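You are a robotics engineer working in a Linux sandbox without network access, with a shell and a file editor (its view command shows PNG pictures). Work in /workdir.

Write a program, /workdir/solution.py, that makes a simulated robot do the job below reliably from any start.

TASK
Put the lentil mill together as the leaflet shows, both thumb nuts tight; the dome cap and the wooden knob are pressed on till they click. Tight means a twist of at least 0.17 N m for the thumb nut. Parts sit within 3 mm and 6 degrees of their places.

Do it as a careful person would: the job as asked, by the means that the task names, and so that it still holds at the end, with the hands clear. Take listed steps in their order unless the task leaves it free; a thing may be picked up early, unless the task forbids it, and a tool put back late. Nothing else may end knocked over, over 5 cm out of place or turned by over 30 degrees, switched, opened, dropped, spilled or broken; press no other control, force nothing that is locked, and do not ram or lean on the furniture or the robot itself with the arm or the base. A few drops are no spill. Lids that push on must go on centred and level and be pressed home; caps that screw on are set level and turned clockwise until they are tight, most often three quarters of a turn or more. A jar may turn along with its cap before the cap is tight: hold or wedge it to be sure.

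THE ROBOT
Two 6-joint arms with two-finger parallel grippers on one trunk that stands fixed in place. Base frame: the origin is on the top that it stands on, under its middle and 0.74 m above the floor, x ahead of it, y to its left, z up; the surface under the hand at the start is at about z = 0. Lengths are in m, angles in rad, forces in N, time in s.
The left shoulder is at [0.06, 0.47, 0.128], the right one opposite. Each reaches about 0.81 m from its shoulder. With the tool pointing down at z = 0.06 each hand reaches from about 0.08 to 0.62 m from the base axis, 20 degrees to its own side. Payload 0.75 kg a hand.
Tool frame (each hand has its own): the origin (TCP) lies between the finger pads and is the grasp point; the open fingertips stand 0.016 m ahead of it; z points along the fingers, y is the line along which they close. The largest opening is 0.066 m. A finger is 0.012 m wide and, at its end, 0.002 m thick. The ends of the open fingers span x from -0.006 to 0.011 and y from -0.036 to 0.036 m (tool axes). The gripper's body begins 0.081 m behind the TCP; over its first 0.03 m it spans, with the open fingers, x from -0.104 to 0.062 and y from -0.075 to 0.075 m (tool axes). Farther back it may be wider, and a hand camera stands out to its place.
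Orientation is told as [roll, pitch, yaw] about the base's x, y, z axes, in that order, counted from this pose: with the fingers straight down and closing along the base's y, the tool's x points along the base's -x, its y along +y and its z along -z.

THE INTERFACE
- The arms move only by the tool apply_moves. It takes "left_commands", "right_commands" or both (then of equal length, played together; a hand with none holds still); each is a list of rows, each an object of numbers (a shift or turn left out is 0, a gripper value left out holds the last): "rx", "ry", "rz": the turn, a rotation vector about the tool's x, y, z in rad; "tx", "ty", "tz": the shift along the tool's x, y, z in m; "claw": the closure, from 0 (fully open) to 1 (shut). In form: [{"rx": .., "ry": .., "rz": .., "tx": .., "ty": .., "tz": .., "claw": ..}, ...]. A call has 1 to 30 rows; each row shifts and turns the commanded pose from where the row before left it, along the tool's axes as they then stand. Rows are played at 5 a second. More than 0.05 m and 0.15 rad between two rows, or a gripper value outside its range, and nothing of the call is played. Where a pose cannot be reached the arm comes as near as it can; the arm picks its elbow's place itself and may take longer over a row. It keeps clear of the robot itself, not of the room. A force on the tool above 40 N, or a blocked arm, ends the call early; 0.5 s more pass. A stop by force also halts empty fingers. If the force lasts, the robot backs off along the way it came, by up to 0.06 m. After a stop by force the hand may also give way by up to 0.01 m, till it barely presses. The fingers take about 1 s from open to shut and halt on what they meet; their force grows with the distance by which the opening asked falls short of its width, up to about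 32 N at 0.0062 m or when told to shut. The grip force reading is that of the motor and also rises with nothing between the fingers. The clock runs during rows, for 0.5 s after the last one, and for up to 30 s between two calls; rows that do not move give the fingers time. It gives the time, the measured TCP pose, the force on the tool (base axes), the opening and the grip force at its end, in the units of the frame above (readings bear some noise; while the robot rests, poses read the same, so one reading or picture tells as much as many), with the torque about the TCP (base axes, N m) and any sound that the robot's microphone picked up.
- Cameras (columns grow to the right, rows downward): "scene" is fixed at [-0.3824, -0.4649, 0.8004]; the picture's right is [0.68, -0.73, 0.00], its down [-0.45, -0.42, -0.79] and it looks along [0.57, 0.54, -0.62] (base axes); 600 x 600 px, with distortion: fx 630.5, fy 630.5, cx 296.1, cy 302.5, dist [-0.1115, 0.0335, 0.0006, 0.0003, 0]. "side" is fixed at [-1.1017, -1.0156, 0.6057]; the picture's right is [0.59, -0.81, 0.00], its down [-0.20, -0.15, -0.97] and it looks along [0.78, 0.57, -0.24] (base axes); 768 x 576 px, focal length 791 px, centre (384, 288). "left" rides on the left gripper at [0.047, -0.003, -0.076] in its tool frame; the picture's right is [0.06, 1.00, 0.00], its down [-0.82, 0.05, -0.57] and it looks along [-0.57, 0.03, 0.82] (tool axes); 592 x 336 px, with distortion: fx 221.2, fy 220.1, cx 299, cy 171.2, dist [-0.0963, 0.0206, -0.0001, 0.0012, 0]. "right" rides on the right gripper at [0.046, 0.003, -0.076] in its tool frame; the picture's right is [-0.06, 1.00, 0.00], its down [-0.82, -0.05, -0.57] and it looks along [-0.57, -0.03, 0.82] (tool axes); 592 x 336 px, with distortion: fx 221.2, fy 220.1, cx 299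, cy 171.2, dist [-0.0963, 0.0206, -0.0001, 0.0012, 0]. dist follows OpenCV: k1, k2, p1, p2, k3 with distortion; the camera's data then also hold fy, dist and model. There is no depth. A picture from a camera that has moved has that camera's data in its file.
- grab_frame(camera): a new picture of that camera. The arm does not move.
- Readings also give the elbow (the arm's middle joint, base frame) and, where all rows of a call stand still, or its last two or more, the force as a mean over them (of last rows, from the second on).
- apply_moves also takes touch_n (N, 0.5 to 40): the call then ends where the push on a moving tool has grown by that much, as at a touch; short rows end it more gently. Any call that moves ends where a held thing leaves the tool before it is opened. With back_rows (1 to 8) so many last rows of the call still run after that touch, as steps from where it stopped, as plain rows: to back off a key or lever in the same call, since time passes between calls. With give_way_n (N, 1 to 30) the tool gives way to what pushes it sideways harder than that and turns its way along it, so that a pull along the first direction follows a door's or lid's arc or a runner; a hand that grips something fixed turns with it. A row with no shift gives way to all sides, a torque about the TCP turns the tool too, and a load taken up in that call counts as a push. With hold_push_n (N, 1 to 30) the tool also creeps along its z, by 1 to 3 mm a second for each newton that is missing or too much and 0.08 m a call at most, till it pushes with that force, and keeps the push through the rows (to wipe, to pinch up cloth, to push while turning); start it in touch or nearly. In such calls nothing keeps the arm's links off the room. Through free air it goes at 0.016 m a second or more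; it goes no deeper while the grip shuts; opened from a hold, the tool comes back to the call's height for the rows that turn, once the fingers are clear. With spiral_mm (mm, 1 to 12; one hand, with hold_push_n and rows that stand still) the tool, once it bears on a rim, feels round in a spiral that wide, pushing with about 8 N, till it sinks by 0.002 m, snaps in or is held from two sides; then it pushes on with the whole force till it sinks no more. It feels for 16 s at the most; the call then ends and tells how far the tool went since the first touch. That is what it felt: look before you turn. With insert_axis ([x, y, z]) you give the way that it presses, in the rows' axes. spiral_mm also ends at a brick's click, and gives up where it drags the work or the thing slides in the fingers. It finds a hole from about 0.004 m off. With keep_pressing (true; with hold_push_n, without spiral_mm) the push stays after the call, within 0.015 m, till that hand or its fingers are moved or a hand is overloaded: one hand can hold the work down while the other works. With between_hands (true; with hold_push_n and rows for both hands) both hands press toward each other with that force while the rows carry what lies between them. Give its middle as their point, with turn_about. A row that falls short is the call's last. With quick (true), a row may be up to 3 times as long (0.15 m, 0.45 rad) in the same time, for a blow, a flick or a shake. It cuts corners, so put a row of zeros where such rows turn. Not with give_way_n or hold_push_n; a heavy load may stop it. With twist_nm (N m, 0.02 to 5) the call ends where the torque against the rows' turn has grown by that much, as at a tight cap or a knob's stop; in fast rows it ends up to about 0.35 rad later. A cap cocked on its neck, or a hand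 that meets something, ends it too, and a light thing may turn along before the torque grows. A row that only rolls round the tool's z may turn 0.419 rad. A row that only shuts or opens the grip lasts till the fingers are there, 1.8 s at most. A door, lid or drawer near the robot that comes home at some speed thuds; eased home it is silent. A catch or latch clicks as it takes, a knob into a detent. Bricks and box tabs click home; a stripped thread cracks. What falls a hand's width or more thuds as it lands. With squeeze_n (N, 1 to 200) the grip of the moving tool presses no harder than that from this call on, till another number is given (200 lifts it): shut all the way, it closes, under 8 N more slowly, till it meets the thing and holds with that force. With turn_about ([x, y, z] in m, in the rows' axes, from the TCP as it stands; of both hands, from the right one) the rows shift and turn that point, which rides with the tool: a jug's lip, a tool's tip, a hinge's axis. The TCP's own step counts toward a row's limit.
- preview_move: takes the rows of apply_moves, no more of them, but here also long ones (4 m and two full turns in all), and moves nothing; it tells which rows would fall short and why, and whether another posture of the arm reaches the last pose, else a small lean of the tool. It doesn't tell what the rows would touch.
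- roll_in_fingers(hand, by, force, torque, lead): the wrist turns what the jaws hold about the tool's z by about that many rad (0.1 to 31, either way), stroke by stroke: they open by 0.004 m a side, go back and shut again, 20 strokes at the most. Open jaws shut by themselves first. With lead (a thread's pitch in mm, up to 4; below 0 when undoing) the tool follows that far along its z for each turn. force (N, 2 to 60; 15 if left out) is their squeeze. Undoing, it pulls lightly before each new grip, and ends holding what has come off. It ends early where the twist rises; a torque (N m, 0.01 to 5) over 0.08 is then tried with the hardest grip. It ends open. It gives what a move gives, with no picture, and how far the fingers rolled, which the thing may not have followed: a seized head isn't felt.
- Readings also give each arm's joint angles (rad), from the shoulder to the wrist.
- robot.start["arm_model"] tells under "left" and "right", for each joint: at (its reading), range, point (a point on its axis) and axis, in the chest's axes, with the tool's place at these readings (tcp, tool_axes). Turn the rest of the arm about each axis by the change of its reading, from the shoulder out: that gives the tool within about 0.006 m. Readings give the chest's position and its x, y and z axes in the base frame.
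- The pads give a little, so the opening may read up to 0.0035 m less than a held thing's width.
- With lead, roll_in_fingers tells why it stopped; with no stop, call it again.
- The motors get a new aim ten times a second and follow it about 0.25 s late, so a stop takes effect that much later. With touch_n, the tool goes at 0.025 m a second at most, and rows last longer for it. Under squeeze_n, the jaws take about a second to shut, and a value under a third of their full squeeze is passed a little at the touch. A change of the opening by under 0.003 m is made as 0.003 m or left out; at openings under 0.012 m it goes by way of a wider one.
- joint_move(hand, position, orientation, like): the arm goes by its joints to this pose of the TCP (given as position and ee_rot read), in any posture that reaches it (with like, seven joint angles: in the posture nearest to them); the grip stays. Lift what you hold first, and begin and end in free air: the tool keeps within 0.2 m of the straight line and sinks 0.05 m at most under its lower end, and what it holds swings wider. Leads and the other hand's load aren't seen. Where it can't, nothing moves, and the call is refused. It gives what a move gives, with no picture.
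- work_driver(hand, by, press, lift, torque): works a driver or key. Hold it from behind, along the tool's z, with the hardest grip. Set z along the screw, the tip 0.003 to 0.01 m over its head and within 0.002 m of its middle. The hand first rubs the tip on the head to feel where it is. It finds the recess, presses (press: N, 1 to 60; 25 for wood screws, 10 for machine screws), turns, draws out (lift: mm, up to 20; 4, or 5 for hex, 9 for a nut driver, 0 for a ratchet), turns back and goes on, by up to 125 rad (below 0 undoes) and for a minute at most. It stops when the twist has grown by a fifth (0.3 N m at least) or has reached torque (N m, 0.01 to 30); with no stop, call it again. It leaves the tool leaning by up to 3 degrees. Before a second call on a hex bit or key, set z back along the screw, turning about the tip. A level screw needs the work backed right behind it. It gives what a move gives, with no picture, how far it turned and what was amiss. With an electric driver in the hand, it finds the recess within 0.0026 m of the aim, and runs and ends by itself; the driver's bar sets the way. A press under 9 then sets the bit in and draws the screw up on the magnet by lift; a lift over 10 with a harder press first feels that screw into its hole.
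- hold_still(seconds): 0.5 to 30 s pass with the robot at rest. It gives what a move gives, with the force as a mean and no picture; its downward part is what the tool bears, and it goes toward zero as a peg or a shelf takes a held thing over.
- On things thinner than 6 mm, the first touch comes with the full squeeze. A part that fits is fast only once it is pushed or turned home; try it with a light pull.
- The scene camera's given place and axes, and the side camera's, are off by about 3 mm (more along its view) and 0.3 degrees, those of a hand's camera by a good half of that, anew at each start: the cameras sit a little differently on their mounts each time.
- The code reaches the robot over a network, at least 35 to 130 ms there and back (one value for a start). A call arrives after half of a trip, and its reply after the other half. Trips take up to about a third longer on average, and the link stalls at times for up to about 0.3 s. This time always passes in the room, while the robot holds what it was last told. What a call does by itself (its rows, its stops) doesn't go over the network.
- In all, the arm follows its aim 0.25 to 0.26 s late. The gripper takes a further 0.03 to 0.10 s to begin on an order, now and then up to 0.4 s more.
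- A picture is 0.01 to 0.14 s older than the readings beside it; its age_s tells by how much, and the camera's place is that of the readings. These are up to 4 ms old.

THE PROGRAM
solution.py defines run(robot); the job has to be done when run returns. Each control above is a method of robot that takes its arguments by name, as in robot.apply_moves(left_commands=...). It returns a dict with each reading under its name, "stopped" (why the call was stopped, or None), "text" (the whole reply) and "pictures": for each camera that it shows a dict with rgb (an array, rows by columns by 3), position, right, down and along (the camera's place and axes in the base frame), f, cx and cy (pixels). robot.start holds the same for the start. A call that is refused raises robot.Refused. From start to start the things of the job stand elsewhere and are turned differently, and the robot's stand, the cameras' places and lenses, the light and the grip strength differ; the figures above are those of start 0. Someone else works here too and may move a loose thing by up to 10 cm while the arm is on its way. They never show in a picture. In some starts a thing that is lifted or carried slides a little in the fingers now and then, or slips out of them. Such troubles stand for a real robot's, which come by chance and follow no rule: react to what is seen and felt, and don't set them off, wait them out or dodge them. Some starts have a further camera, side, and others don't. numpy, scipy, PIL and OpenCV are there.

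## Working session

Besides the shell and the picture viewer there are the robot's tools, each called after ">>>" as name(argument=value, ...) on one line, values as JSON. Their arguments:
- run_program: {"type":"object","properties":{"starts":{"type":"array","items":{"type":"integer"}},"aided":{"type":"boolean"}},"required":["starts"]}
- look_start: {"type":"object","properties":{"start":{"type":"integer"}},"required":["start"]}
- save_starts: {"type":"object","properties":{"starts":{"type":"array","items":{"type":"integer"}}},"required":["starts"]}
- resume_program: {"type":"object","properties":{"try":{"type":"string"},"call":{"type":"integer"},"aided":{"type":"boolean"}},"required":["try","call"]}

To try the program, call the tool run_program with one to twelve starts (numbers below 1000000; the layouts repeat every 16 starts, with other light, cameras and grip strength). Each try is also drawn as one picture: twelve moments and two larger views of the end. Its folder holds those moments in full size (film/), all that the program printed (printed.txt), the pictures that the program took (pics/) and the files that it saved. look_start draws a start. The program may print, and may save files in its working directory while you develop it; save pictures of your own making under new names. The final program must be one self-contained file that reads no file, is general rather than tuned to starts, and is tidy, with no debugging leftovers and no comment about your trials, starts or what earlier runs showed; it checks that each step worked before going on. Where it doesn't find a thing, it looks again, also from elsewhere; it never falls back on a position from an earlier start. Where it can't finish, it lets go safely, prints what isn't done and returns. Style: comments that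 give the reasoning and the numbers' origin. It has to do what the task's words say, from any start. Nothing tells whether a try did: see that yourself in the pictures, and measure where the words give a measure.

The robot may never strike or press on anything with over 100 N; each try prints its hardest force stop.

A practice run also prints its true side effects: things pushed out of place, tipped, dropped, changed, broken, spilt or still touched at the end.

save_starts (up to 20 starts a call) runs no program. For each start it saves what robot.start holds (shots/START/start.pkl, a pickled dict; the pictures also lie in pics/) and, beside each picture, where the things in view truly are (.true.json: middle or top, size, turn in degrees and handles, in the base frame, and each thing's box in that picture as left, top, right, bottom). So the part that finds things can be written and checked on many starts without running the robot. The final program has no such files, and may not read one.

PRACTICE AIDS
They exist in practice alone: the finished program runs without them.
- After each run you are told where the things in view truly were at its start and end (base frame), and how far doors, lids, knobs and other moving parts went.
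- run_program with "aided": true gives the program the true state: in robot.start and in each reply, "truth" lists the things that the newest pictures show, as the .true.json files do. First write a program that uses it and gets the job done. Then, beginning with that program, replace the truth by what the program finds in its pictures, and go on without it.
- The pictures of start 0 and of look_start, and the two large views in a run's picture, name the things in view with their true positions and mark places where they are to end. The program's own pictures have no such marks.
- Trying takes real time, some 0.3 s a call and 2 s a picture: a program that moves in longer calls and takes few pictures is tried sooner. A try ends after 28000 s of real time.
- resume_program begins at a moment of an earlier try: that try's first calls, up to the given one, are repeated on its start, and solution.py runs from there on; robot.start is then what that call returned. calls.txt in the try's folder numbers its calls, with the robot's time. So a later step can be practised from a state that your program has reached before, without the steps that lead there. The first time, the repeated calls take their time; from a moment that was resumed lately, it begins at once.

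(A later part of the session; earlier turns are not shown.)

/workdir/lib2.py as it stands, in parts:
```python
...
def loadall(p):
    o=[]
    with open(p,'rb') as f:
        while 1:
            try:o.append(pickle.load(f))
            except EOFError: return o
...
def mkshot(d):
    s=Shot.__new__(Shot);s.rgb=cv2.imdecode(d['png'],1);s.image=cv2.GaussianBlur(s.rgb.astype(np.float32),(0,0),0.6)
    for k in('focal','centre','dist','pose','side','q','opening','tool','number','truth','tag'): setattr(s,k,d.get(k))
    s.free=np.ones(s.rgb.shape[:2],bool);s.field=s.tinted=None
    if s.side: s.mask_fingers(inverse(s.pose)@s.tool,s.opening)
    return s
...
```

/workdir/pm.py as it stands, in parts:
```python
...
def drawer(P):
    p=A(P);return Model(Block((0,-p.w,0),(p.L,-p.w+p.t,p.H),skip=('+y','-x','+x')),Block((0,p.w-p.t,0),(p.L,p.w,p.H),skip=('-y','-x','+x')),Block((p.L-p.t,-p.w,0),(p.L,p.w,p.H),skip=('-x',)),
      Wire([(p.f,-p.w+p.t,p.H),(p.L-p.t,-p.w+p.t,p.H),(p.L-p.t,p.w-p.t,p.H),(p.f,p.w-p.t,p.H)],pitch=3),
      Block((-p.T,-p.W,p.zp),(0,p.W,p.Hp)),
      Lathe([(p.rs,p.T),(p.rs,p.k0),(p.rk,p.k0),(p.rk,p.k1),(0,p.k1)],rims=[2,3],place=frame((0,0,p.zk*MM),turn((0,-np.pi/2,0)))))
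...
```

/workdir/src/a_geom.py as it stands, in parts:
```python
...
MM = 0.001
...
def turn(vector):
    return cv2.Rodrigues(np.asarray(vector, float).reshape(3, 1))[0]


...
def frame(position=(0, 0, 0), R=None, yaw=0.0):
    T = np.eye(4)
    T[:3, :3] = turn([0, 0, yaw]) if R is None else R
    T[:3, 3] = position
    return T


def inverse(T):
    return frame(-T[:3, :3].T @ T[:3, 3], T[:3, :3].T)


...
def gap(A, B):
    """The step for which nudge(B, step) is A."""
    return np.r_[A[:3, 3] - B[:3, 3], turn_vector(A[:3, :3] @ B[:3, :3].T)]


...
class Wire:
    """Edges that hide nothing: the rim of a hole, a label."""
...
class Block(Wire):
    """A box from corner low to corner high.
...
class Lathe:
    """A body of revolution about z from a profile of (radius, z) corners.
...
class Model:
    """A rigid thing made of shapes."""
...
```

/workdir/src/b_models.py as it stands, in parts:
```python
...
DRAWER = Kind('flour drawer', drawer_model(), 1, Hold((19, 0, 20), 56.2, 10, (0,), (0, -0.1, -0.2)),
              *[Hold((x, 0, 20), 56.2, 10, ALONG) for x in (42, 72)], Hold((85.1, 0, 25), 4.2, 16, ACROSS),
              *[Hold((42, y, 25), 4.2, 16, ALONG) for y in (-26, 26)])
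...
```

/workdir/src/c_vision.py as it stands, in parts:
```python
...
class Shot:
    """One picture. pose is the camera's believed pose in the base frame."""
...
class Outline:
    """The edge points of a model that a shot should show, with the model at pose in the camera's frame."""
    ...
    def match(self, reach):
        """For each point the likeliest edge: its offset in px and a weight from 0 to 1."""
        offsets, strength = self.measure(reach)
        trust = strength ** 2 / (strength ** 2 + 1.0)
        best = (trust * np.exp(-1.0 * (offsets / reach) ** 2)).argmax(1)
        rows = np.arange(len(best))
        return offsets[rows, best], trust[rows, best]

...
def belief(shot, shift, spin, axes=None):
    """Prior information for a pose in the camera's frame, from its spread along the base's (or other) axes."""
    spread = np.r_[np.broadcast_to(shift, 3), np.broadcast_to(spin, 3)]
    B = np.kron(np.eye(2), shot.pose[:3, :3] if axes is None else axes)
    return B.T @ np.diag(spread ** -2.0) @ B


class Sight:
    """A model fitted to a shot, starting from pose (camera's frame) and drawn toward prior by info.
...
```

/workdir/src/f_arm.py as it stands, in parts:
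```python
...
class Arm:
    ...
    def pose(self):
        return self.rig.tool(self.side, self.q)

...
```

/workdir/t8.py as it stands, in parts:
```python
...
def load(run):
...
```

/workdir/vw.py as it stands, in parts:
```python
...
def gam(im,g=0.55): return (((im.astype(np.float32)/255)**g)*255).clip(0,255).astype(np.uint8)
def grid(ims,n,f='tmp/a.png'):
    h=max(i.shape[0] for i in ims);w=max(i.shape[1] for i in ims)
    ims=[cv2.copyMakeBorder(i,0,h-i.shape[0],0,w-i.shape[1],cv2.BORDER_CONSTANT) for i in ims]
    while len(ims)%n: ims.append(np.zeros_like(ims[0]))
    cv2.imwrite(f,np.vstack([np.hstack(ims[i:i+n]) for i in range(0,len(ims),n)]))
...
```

View /workdir/tmp/a.png

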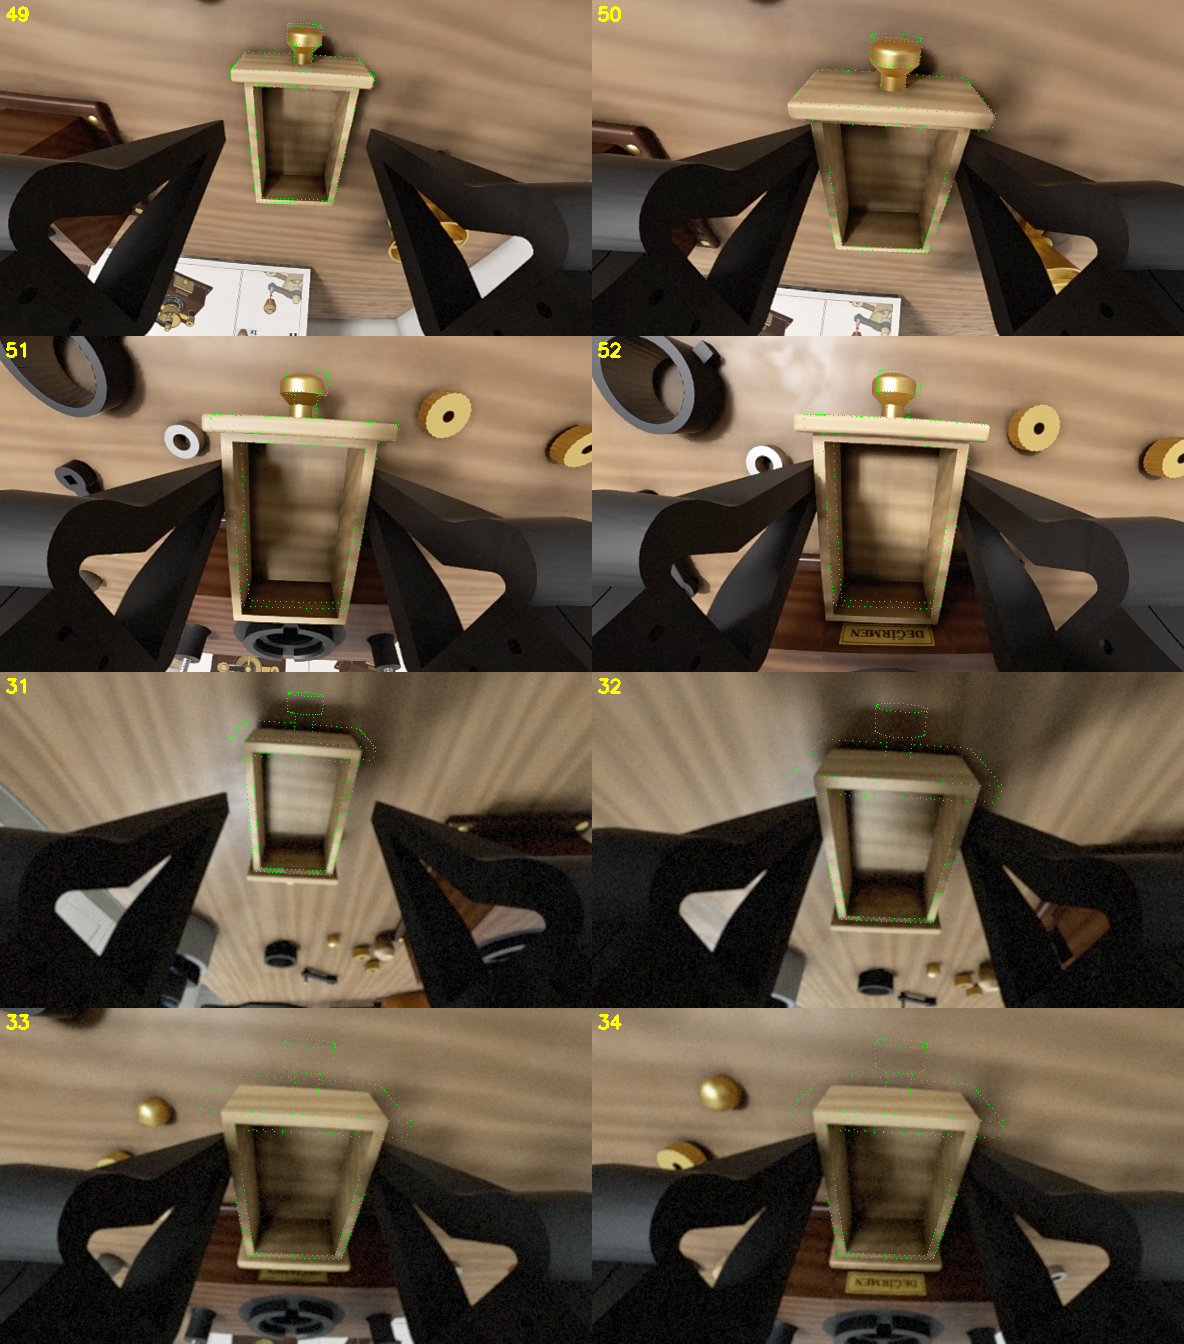

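```bash
cd /workdir && export PYTHONPATH=/workdir:$PYTHONPATH OPENBLAS_NUM_THREADS=1 && sed -n '/^class Model/,$p;/^class Block/,/^class Plate/p' src/a_geom.py && cat > dm.py <<'E'
from lib2 import *
def marked(s,model,pose,k=3,crop=(170,10,440,320)):
    im=cv2.resize(gam(np.ascontiguousarray(s.rgb[:,:,::-1]),0.7),None,fx=k,fy=k,interpolation=cv2.INTER_CUBIC)
    o=Outline(s,model,pose);off,tr=o.match(2);w=tr*np.exp(-(off/0.7)**2)
    for (u,v),x in zip(o.pixels,w): cv2.circle(im,(int((u+.5)*k),int((v+.5)*k)),1,(0,255,0) if x>0.5 else (0,255,255) if x>0.25 else (0,0,255),-1)
    x0,y0,x1,y1=crop;return np.ascontiguousarray(im[y0*k:y1*k,x0*k:x1*k])
def sights(run,name,tags=('loose','held')):
    SG=[x for x in loadall(f'runs/{run}/sights.pkl') if x[2]==name and x[1] in tags and x[3] is not None];D={d['number']:d for d in loadall(f'runs/{run}/shots.pkl') if d['number'] in [x[0] for x in SG]}
    return [(mkshot(D[x[0]]),x[1],x[3],x[4]) for x in SG]
if __name__=='__main__':
    L=sights('030_start83','flour drawer')
    grid([marked(s,DRAWER.model,p) for s,t,p,sc in (L[1],L[3])],2)
E
python3 dm.py
```

```text
class Block(Wire):
    """A box from corner low to corner high.

    skip names faces (as '-z') whose edges do not show. What lies within bore
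    of the z axis stands in a well, and is not hidden by the box.
    """

    def __init__(self, low, high, pitch=3.0, skip=(), bore=0.0):
        self.low, self.high, self.bore = np.array(low) * MM, np.array(high) * MM, bore * MM
        pieces = []
        for k in range(3):
            i, j = (k + 1) % 3, (k + 2) % 3
            for si, sj in ((0, 0), (0, 1), (1, 0), (1, 1)):
                if '-+'[si] + 'xyz'[i] in skip or '-+'[sj] + 'xyz'[j] in skip:
                    continue
                a = np.zeros(3)
                a[i], a[j], a[k] = (low, high)[si][i], (low, high)[sj][j], low[k]
                b = a.copy()
                b[k] = high[k]
                pieces.append(line_points(a, b, pitch))
        pieces.append((np.zeros((0, 3)), np.zeros((0, 3))))
        self.points, self.tangents = (np.vstack(x) for x in zip(*pieces))

    def hides(self, points, eye):
        ray = eye - points + 1e-12
        a, b = (self.low + 0.1 * MM - points) / ray, (self.high - 0.1 * MM - points) / ray
        enter, leave = np.minimum(a, b).max(1), np.maximum(a, b).min(1)
        return (leave > np.maximum(enter, 0)) & (enter < 1) & (np.hypot(*points.T[:2]) >= self.bore)


class Lathe:
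    """A body of revolution about z from a profile of (radius, z) corners.

    rims lists the corners that always show as circles (all, if None); the others
    show only as outlines. slot cuts away |y| < slot. place moves the whole body.
    """

    def __init__(self, profile, rims=None, pitch=1.5, slot=0.0, place=None):
        profile = np.array(profile, float)
        self.slot, self.place = slot * MM, np.eye(4) if place is None else place
        points, tangents, faces = [np.zeros((0, 3))], [np.zeros((0, 3))], [np.zeros((0, 2, 3))]
        for i, (r, z) in enumerate(profile):
            sharp = rims is None or i in rims
            if r > 0 and (sharp or 0 < i < len(profile) - 1):
                n = max(12, 4 * int(np.pi * r / pitch / 2 + 0.37))
                a = (np.arange(n) + 0.5) * 2 * np.pi / n
                a = a[np.abs(r * np.sin(a)) >= slot]
                points.append(np.c_[r * np.cos(a), r * np.sin(a), z + 0 * a] * MM)
                tangents.append(np.c_[-np.sin(a), np.cos(a), 0 * a])
                # The normals of the two faces that meet there; opposed ones make it show from everywhere.
                slopes = [(1, 0), (-1, 0)] if sharp else np.diff(profile[i - 1:i + 2], axis=0)
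                faces.append(np.stack([np.c_[dz * np.cos(a), dz * np.sin(a), -dr + 0 * a] for dr, dz in slopes], 1))
        self.points, self.tangents, self.faces = np.vstack(points), np.vstack(tangents), np.vstack(faces)
        self.a, self.b = profile[:-1] * MM, profile[1:] * MM
        # Outline points ride on the walls that rise; each has its radius, height and slope.
        walls = [np.zeros((0, 3))]
        for a, b in zip(profile[:-1], profile[1:]):
            if b[1] - a[1] > 0.2:
                n = max(1, int(np.linalg.norm(b - a) / pitch + 0.37))
                s = (np.arange(n)[:, None] + 0.5) / n
                walls.append(np.c_[(a + s * (b - a)) * MM, np.full(n, (b[0] - a[0]) / (b[1] - a[1]))])
        self.walls = np.vstack(walls)

    def edges(self, eye):
        eye = apply(inverse(self.place), eye)
        r, z, slope = self.walls.T
        cosine = (r + slope * (eye[2] - z)) / (np.hypot(eye[0], eye[1]) + 1e-9)
        facing = np.einsum('nij,nj->ni', self.faces, eye - self.points)
        points, tangents = [self.points], [self.tangents * (facing.prod(1) <= 0)[:, None]]
        for side in (-1, 1):
            a = np.arctan2(eye[1], eye[0]) + side * np.arccos(np.clip(cosine, -1, 1))
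            # A wall seen from within its cone has no outline: such points go onto the axis with no tangent.
            real = (np.abs(cosine) < 1)[:, None]
            points.append(np.c_[r * np.cos(a), r * np.sin(a), z] * np.where(real, 1, [0, 0, 1]))
            tangents.append(unit(np.c_[slope * np.cos(a), slope * np.sin(a), 1 + 0 * a]) * real)
        return apply(self.place, np.vstack(points)), np.vstack(tangents) @ self.place[:3, :3].T

    def hides(self, points, eye):
        back = inverse(self.place)
        points = apply(back, points)
        ray = unit(apply(back, eye) - points)
        x, y, z = points.T[:, :, None]
        dx, dy, dz = ray.T[:, :, None]
        (r0, z0), (r1, z1) = self.a.T, self.b.T
        flat = np.abs(z1 - z0) < 1e-7
        slope = (r1 - r0) / np.where(flat, 1, z1 - z0)
        radius = r0 + slope * (z - z0)
        A = dx * dx + dy * dy - (slope * dz) ** 2 + 1e-12
        B = x * dx + y * dy - radius * slope * dz
        square = B * B - A * (x * x + y * y - radius * radius)
        root = np.sqrt(np.maximum(square, 0))
        hidden = np.zeros(len(points), bool)
        for s in ((-B - root) / A, (-B + root) / A):
            s = np.where(flat, (z0 - z) / (dz + 1e-12), s)
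            rr, zz = np.hypot(x + s * dx, y + s * dy), z + s * dz
            on = np.where(flat, (rr - r0) * (rr - r1) < 0, (square > 0) & ((zz - z0) * (zz - z1) < 0))
            hidden |= (on & (s > 0.4 * MM) & (np.abs(y + s * dy) >= self.slot)).any(1)
        return hidden


class Plate(Wire):
class Model:
    """A rigid thing made of shapes."""

    def __init__(self, *shapes):
        self.shapes = shapes

    def edges(self, eye):
        return tuple(np.vstack(x) for x in zip(*(s.edges(eye) for s in self.shapes)))

    def hides(self, points, eye):
        hidden = np.zeros(len(points), bool)
        for shape in self.shapes:
            hidden[~hidden] = shape.hides(points[~hidden], eye)
        return hidden

    def cloud(self):
        """Points some 4 mm apart on all edges and outlines, to keep the hands clear of."""
        points = np.vstack([self.edges(np.array(eye, float))[0] for eye in ((9, 0, 0), (0, 9, 0), (6, 6, 0), (6, -6, 0))])
        return points[np.unique(np.round(points / (4 * MM)), axis=0, return_index=True)[1]]


def square(half, z):
    return [(half, half, z), (-half, half, z), (-half, -half, z), (half, -half, z)]


def lattice(x, y, z, pitch=0.012):
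    """Points that fill a box; each of x, y, z is a value or a (low, high) pair, in m."""
    spans = [np.linspace(np.min(s), np.max(s), 1 + int(np.ceil(np.ptp(s) / pitch))) for s in (x, y, z)]
    return np.stack(np.meshgrid(*spans), -1).reshape(-1, 3)
```

View /workdir/tmp/a.png

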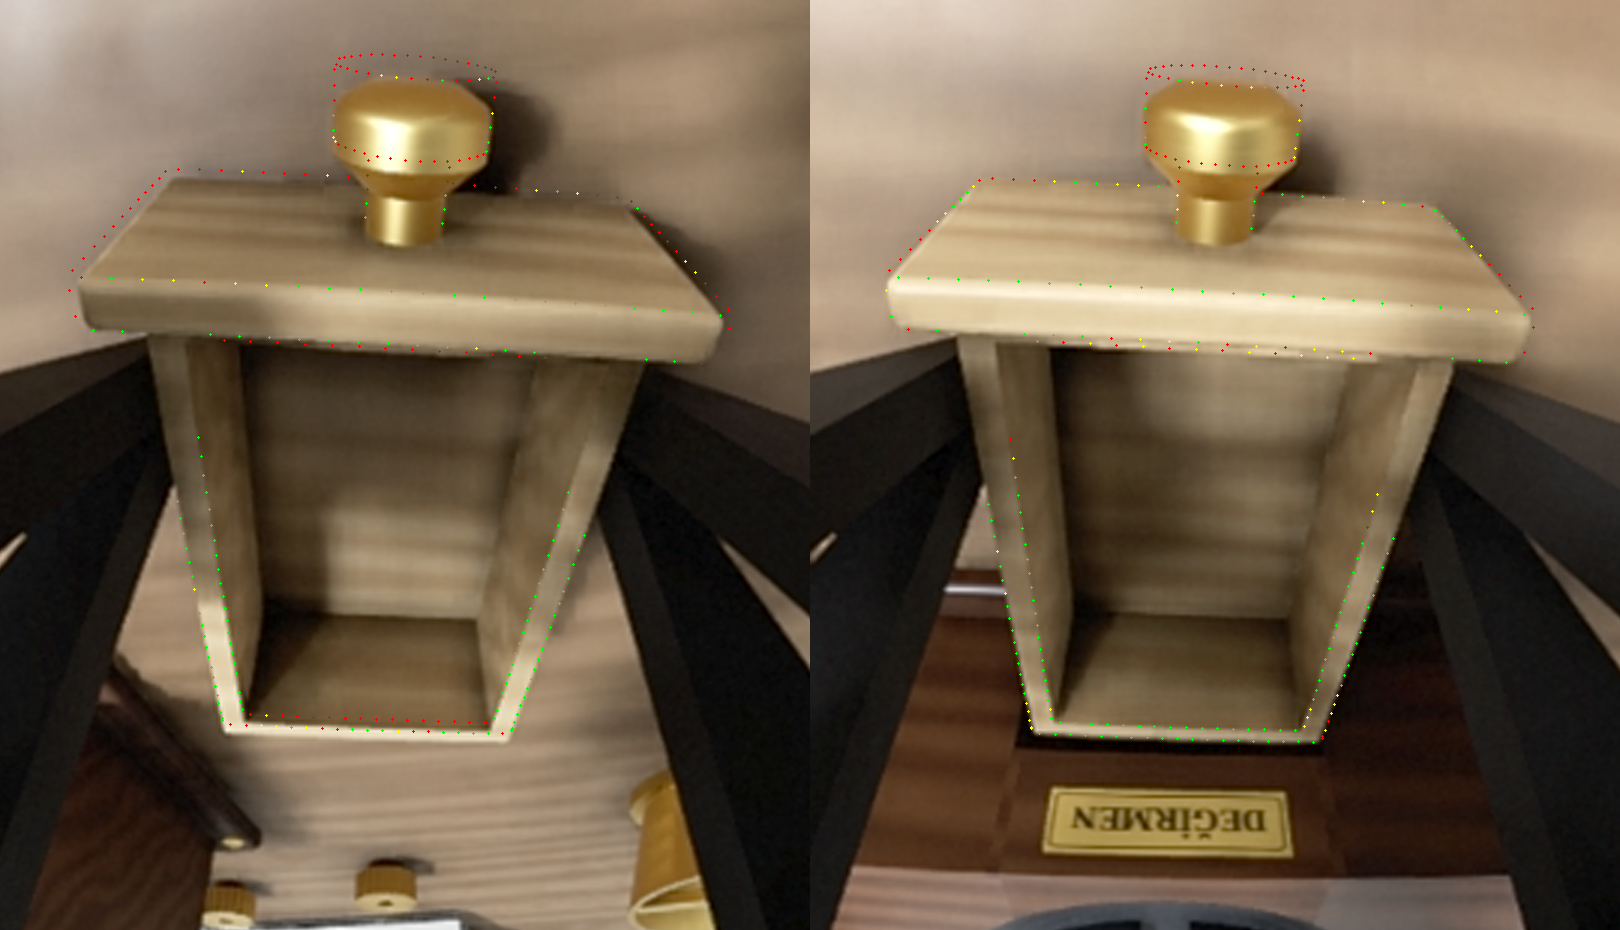

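```bash
cd /workdir && export PYTHONPATH=/workdir:$PYTHONPATH OPENBLAS_NUM_THREADS=1 && python3 - <<'E'
import json,glob
d=json.load(open('shots/0/pics/'+[f.split('/')[-1] for f in glob.glob('shots/0/pics/*scene*.true.json')][0]))
for t in (d if isinstance(d,list) else d.get('things',d)):
    if 'drawer' in str(t)[:60]: print(t)
E
sed -n '/^class Wire/,/^class Block/p' src/a_geom.py
cat > dm2.py <<'E'
from dm import *
import os
if not os.path.exists('tmp/drawer.pkl'):
    L=[]
    for run in sorted(glob.glob('runs/030_*')+glob.glob('runs/028_*')):
        run=run[5:]
        if run[-2:] in('81','90','79','74'): continue
        S=sights(run,'flour drawer')[:4]
        for s,t,p,sc in S:
            if sc>0.38 and np.linalg.norm(p[:3,3])<0.16: s.rgb=None;s.truth=None;L.append((s,t,p,run))
    import random;random.seed(1);random.shuffle(L);L=L[:44]
    pickle.dump([(s.__dict__,t,p,r) for s,t,p,r in L],open('tmp/drawer.pkl','wb'))
L=[]
for d,t,p,r in pickle.load(open('tmp/drawer.pkl','rb')):
    s=Shot.__new__(Shot);s.__dict__.update(d);L.append([s,t,p,r])
P=dict(t=5.6,w=32.7,h=37.7,z0=0.0,kz=19,nr=4.5,n1=11,hr=8.4,h0=14,h1=18.5,tr=3,t1=21,fz=4,fy=23.9,fx=83,fx0=3.8,wy=28.1,wz=31.8,bx=87.2)
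def build(P):
    g=type('P',(),P)
    return Model(
        Block((0, -g.wy, 0), (g.bx, -g.fy, g.wz), skip=('+y', '-x', '+x')),
        Block((0, g.fy, 0), (g.bx, g.wy, g.wz), skip=('-y', '-x', '+x')),
        Block((g.fx, -g.wy, 0), (g.bx, g.wy, g.wz), skip=('-x',)),
        Wire([(g.fx0, -g.fy, g.wz), (g.fx, -g.fy, g.wz), (g.fx, g.fy, g.wz), (g.fx0, g.fy, g.wz)], pitch=3),
        Wire([(g.fx0, -g.fy, g.fz), (g.fx, -g.fy, g.fz), (g.fx, g.fy, g.fz), (g.fx0, g.fy, g.fz)], pitch=3),
        Block((-g.t, -g.w, g.z0), (0, g.w, g.h)),
        Lathe([(g.nr, g.t), (g.nr, g.n1), (g.hr, g.h0), (g.hr, g.h1), (g.tr, g.t1), (0, g.t1)], rims=[2],
              place=frame((0, 0, g.kz * MM), turn((0, -np.pi / 2, 0)))))
def refit(m):
    sc=[]
    for x in L:
        s=x[0];S=Sight(s,m,x[2],belief(s,0.003,0.03),reaches=(4,3,2,2));x[2]=S.pose;sc.append(S.score)
    return np.array(sc)
def value(m):
    v=0
    for s,t,p,r in L:
        o=Outline(s,m,p);off,tr=o.match(3);v+=np.mean(tr*np.exp(-(off/1.0)**2))
    return v/len(L)
if __name__=='__main__':
    print(len(L),refit(DRAWER.model).mean())
    for it,step in enumerate((1,1,0.5,0.5,0.25,0.25)):
        m=build(P);print(it,refit(m).mean(),{k:round(v,2) for k,v in P.items()},flush=True);best=value(m)
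        for k in P:
            if k in('wz','wy') : continue
            for sgn in(1,-1):
                moved=False
                while 1:
                    Q=dict(P);Q[k]+=sgn*step;v=value(build(Q))
                    if v>best+1e-4: best=v;P.update(Q);moved=True
                    else: break
                if moved: break
    m=build(P);print(refit(m).mean(),P);pickle.dump(P,open('tmp/dP.pkl','wb'))
E
time python3 dm2.py
```

```text
{'name': 'flour drawer', 'centre': [0.232, 0.301, 0.019], 'size': [0.066, 0.111, 0.037], 'yaw': 39.0, 'tilt': 0, 'foot_top_z': [0.0, 0.037], 'box': [195, 293, 254, 327]}
class Wire:
    """Edges that hide nothing: the rim of a hole, a label."""

    def __init__(self, points, closed=True, pitch=1.5):
        ends = list(points[1:]) + ([points[0]] if closed else [])
        pieces = [line_points(a, b, pitch) for a, b in zip(points, ends)]
        self.points, self.tangents = (np.vstack(x) for x in zip(*pieces))

    def edges(self, eye):
        return self.points, self.tangents

    def hides(self, points, eye):
        return np.zeros(len(points), bool)


class Block(Wire):
44 0.5330890533761689
0 0.5623561260099297 {'t': 5.6, 'w': 32.7, 'h': 37.7, 'z0': 0.0, 'kz': 19, 'nr': 4.5, 'n1': 11, 'hr': 8.4, 'h0': 14, 'h1': 18.5, 'tr': 3, 't1': 21, 'fz': 4, 'fy': 23.9, 'fx': 83, 'fx0': 3.8, 'wy': 28.1, 'wz': 31.8, 'bx': 87.2}
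1 0.5939220729328466 {'t': 5.6, 'w': 32.7, 'h': 37.7, 'z0': -1.0, 'kz': 18, 'nr': 4.5, 'n1': 10, 'hr': 8.4, 'h0': 14, 'h1': 20.5, 'tr': 3, 't1': 22, 'fz': 4, 'fy': 23.9, 'fx': 83, 'fx0': 3.8, 'wy': 28.1, 'wz': 31.8, 'bx': 87.2}
2 0.5941294685850813 {'t': 5.6, 'w': 32.7, 'h': 37.7, 'z0': -1.0, 'kz': 18, 'nr': 4.5, 'n1': 10, 'hr': 8.4, 'h0': 14, 'h1': 20.5, 'tr': 3, 't1': 22, 'fz': 4, 'fy': 23.9, 'fx': 83, 'fx0': 3.8, 'wy': 28.1, 'wz': 31.8, 'bx': 87.2}
3 0.5989804270346124 {'t': 5.6, 'w': 32.7, 'h': 37.7, 'z0': -1.0, 'kz': 18, 'nr': 4.5, 'n1': 10, 'hr': 8.4, 'h0': 14, 'h1': 20.0, 'tr': 4.0, 't1': 22, 'fz': 4, 'fy': 23.9, 'fx': 83, 'fx0': 3.8, 'wy': 28.1, 'wz': 31.8, 'bx': 87.2}
4 0.5990189204714885 {'t': 5.6, 'w': 32.7, 'h': 37.7, 'z0': -1.0, 'kz': 18, 'nr': 4.5, 'n1': 10, 'hr': 8.4, 'h0': 14, 'h1': 20.0, 'tr': 4.0, 't1': 22, 'fz': 4, 'fy': 23.9, 'fx': 83, 'fx0': 3.8, 'wy': 28.1, 'wz': 31.8, 'bx': 87.2}
5 0.6074881378547777 {'t': 5.6, 'w': 32.45, 'h': 37.7, 'z0': -1.25, 'kz': 17.75, 'nr': 4.5, 'n1': 10, 'hr': 8.4, 'h0': 14, 'h1': 20.0, 'tr': 4.0, 't1': 22, 'fz': 4, 'fy': 23.9, 'fx': 83.25, 'fx0': 4.05, 'wy': 28.1, 'wz': 31.8, 'bx': 87.2}
0.6140269056324186 {'t': 5.6, 'w': 32.45, 'h': 37.7, 'z0': -1.0, 'kz': 17.75, 'nr': 4.5, 'n1': 10, 'hr': 8.4, 'h0': 14, 'h1': 19.75, 'tr': 4.0, 't1': 22, 'fz': 4, 'fy': 23.9, 'fx': 83.25, 'fx0': 4.05, 'wy': 28.1, 'wz': 31.8, 'bx': 87.45}
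real	0m20.923s
user	0m20.231s
sys	0m0.587s
```

```bash
cd /workdir && export PYTHONPATH=/workdir:$PYTHONPATH OPENBLAS_NUM_THREADS=1 && cat > dm3.py <<'E'
from dm2 import *
P.update(t=5.6,w=32.5,h=36.7,z0=0.3,kz=18.5,nr=4.3,n1=11,hr=8.4,h0=15,h1=20,tr=4,t1=23,fz=4,fy=24,fx=83.5,fx0=4,wy=28,wz=32,bx=87.5)
def value(m,keep=False):
    v=0
    for x in L:
        s=x[0];S=Sight(s,m,x[2],belief(s,0.003,0.03),reaches=(3,2));v+=S.score
        if keep: x[2]=S.pose
    return v/len(L)
for it,step in enumerate((1,0.5,0.5,0.25)):
    refit(build(P));best=value(build(P),True);best=value(build(P))
    for k in P:
        if k in('wy',) : continue
        for sgn in(1,-1):
            moved=False
            while 1:
                Q=dict(P);Q[k]+=sgn*step;v=value(build(Q))
                if v>best+5e-4: best=v;P.update(Q);moved=True
                else: break
            if moved: break
    print(round(best,3),{k:round(v,2) for k,v in P.items()},flush=True)
pickle.dump(P,open('tmp/dP.pkl','wb'))
m=build(P);LL=sights('030_start83','flour drawer')
grid([marked(s,m,Sight(s,m,p,belief(s,0.003,0.03),reaches=(6,4,3,2,2)).pose) for s,t,p,sc in (LL[1],LL[3])],2)
E
time python3 dm3.py
```

```text
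0.611 {'t': 5.6, 'w': 32.5, 'h': 34.7, 'z0': -1.7, 'kz': 18.5, 'nr': 4.3, 'n1': 11, 'hr': 8.4, 'h0': 15, 'h1': 20, 'tr': 3, 't1': 23, 'fz': 4, 'fy': 24, 'fx': 83.5, 'fx0': 5, 'wy': 28, 'wz': 32, 'bx': 88.5}
0.654 {'t': 5.6, 'w': 33.0, 'h': 35.2, 'z0': -1.7, 'kz': 19.0, 'nr': 4.3, 'n1': 11, 'hr': 8.4, 'h0': 15, 'h1': 20.5, 'tr': 3, 't1': 22.5, 'fz': 4, 'fy': 24, 'fx': 84.0, 'fx0': 5.5, 'wy': 28, 'wz': 32, 'bx': 88.0}
0.658 {'t': 5.6, 'w': 33.0, 'h': 35.2, 'z0': -1.7, 'kz': 19.0, 'nr': 4.3, 'n1': 11, 'hr': 8.4, 'h0': 15, 'h1': 20.5, 'tr': 4.0, 't1': 22.5, 'fz': 4, 'fy': 24, 'fx': 84.0, 'fx0': 5.5, 'wy': 28, 'wz': 32, 'bx': 88.0}
0.668 {'t': 5.6, 'w': 33.0, 'h': 35.2, 'z0': -1.7, 'kz': 18.75, 'nr': 4.55, 'n1': 11, 'hr': 8.4, 'h0': 15, 'h1': 20.25, 'tr': 4.25, 't1': 22.5, 'fz': 4, 'fy': 24, 'fx': 84.0, 'fx0': 5.5, 'wy': 28, 'wz': 32, 'bx': 88.25}
real	0m32.005s
user	0m31.563s
sys	0m0.104s
```

View /workdir/tmp/a.png

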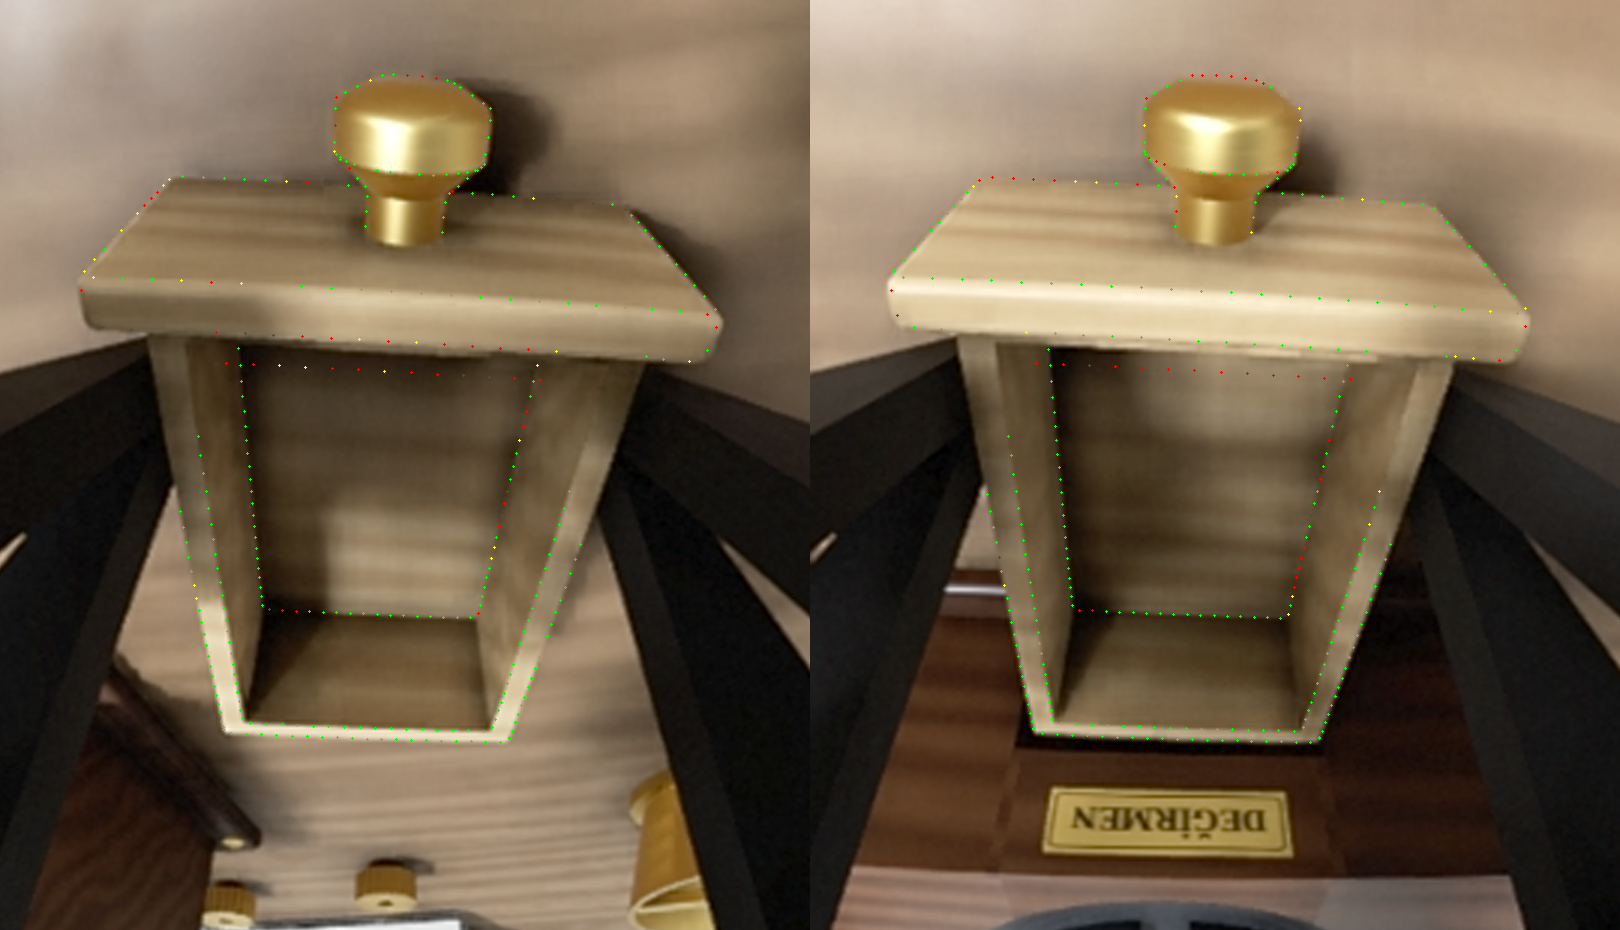

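```bash
cd /workdir && export PYTHONPATH=/workdir:$PYTHONPATH OPENBLAS_NUM_THREADS=1 && sed -i 's/Block((-g.t, -g.w, g.z0), (0, g.w, g.h))/Block((-g.t, -g.w, g.z0), (g.xb, g.w, g.h))/' dm2.py && cat > dm3.py <<'E'
from dm2 import *
P.update(t=6.0,w=33,h=36,z0=0.0,kz=18.5,nr=4.5,n1=11.3,hr=8.4,h0=15.3,h1=20.5,tr=4.2,t1=22.8,fz=4,fy=24,fx=84,fx0=4,wy=28,wz=32,bx=88,xb=0.0)
old=[x[2].copy() for x in L]
def value(m,keep=False):
    v=0
    for x in L:
        s=x[0];S=Sight(s,m,x[2],belief(s,0.003,0.03),reaches=(3,2));v+=S.score
        if keep: x[2]=S.pose
    return v/len(L)
for it,step in enumerate((0.5,0.5,0.25,0.25)):
    refit(build(P));best=value(build(P),True);best=value(build(P))
    for k in P:
        if k in('wy','z0','wz','fx0') : continue
        for sgn in(1,-1):
            moved=False
            while 1:
                Q=dict(P);Q[k]+=sgn*step;v=value(build(Q))
                if v>best+5e-4: best=v;P.update(Q);moved=True
                else: break
            if moved: break
    print(round(best,3),{k:round(v,2) for k,v in P.items()},flush=True)
pickle.dump(P,open('tmp/dP.pkl','wb'))
refit(build(P))
for tag in('loose','held'):
    d=np.array([gap(inverse(o)@x[2],np.eye(4)) for o,x in zip(old,L) if x[1]==tag])*1e3;print(tag,len(d),'new-old in part frame',d.mean(0).round(1),d.std(0).round(1))
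z=np.array([[ (x[0].pose@x[2])[2,3]*1e3,(x[0].pose@x[2])[2,0]*1e3,(x[0].pose@x[2])[2,1]*1e3] for x in L if x[1]=='loose']);print('on table z, slope x, slope y',z.mean(0),z.std(0))
E
time python3 dm3.py
```

```text
0.64 {'t': 6.0, 'w': 32.5, 'h': 34.5, 'z0': 0.0, 'kz': 18.5, 'nr': 4.5, 'n1': 11.3, 'hr': 8.4, 'h0': 15.3, 'h1': 20.5, 'tr': 3.7, 't1': 22.8, 'fz': 4, 'fy': 24, 'fx': 84, 'fx0': 4, 'wy': 28, 'wz': 32, 'bx': 88.5, 'xb': 0.0}
0.664 {'t': 6.0, 'w': 32.5, 'h': 35.0, 'z0': 0.0, 'kz': 19.0, 'nr': 4.5, 'n1': 11.3, 'hr': 8.4, 'h0': 15.3, 'h1': 20.5, 'tr': 3.7, 't1': 22.8, 'fz': 4, 'fy': 24, 'fx': 84.5, 'fx0': 4, 'wy': 28, 'wz': 32, 'bx': 88.5, 'xb': -0.5}
0.674 {'t': 6.0, 'w': 32.5, 'h': 35.25, 'z0': 0.0, 'kz': 19.0, 'nr': 4.5, 'n1': 11.3, 'hr': 8.4, 'h0': 15.3, 'h1': 20.5, 'tr': 3.7, 't1': 22.55, 'fz': 4, 'fy': 24, 'fx': 84.25, 'fx0': 4, 'wy': 28, 'wz': 32, 'bx': 88.5, 'xb': -0.25}
0.676 {'t': 6.0, 'w': 32.5, 'h': 35.25, 'z0': 0.0, 'kz': 19.0, 'nr': 4.5, 'n1': 11.3, 'hr': 8.4, 'h0': 15.3, 'h1': 20.5, 'tr': 4.2, 't1': 22.55, 'fz': 4, 'fy': 24, 'fx': 84.25, 'fx0': 4, 'wy': 28, 'wz': 32, 'bx': 88.5, 'xb': -0.25}
loose 12 new-old in part frame [0.4 0.  0.  0.2 5.5 0.1] [ 0.4  0.1  0.5  3.5 10.7  0.6]
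held 32 new-old in part frame [ 0.1 -0.   0.3 -0.4 13.9  0.2] [0.5 0.1 0.5 3.1 9.5 0.8]
on table z, slope x, slope y [ 0.218 -0.948 -0.105] [0.749 8.585 3.524]
real	0m27.589s
user	0m27.396s
sys	0m0.107s
```

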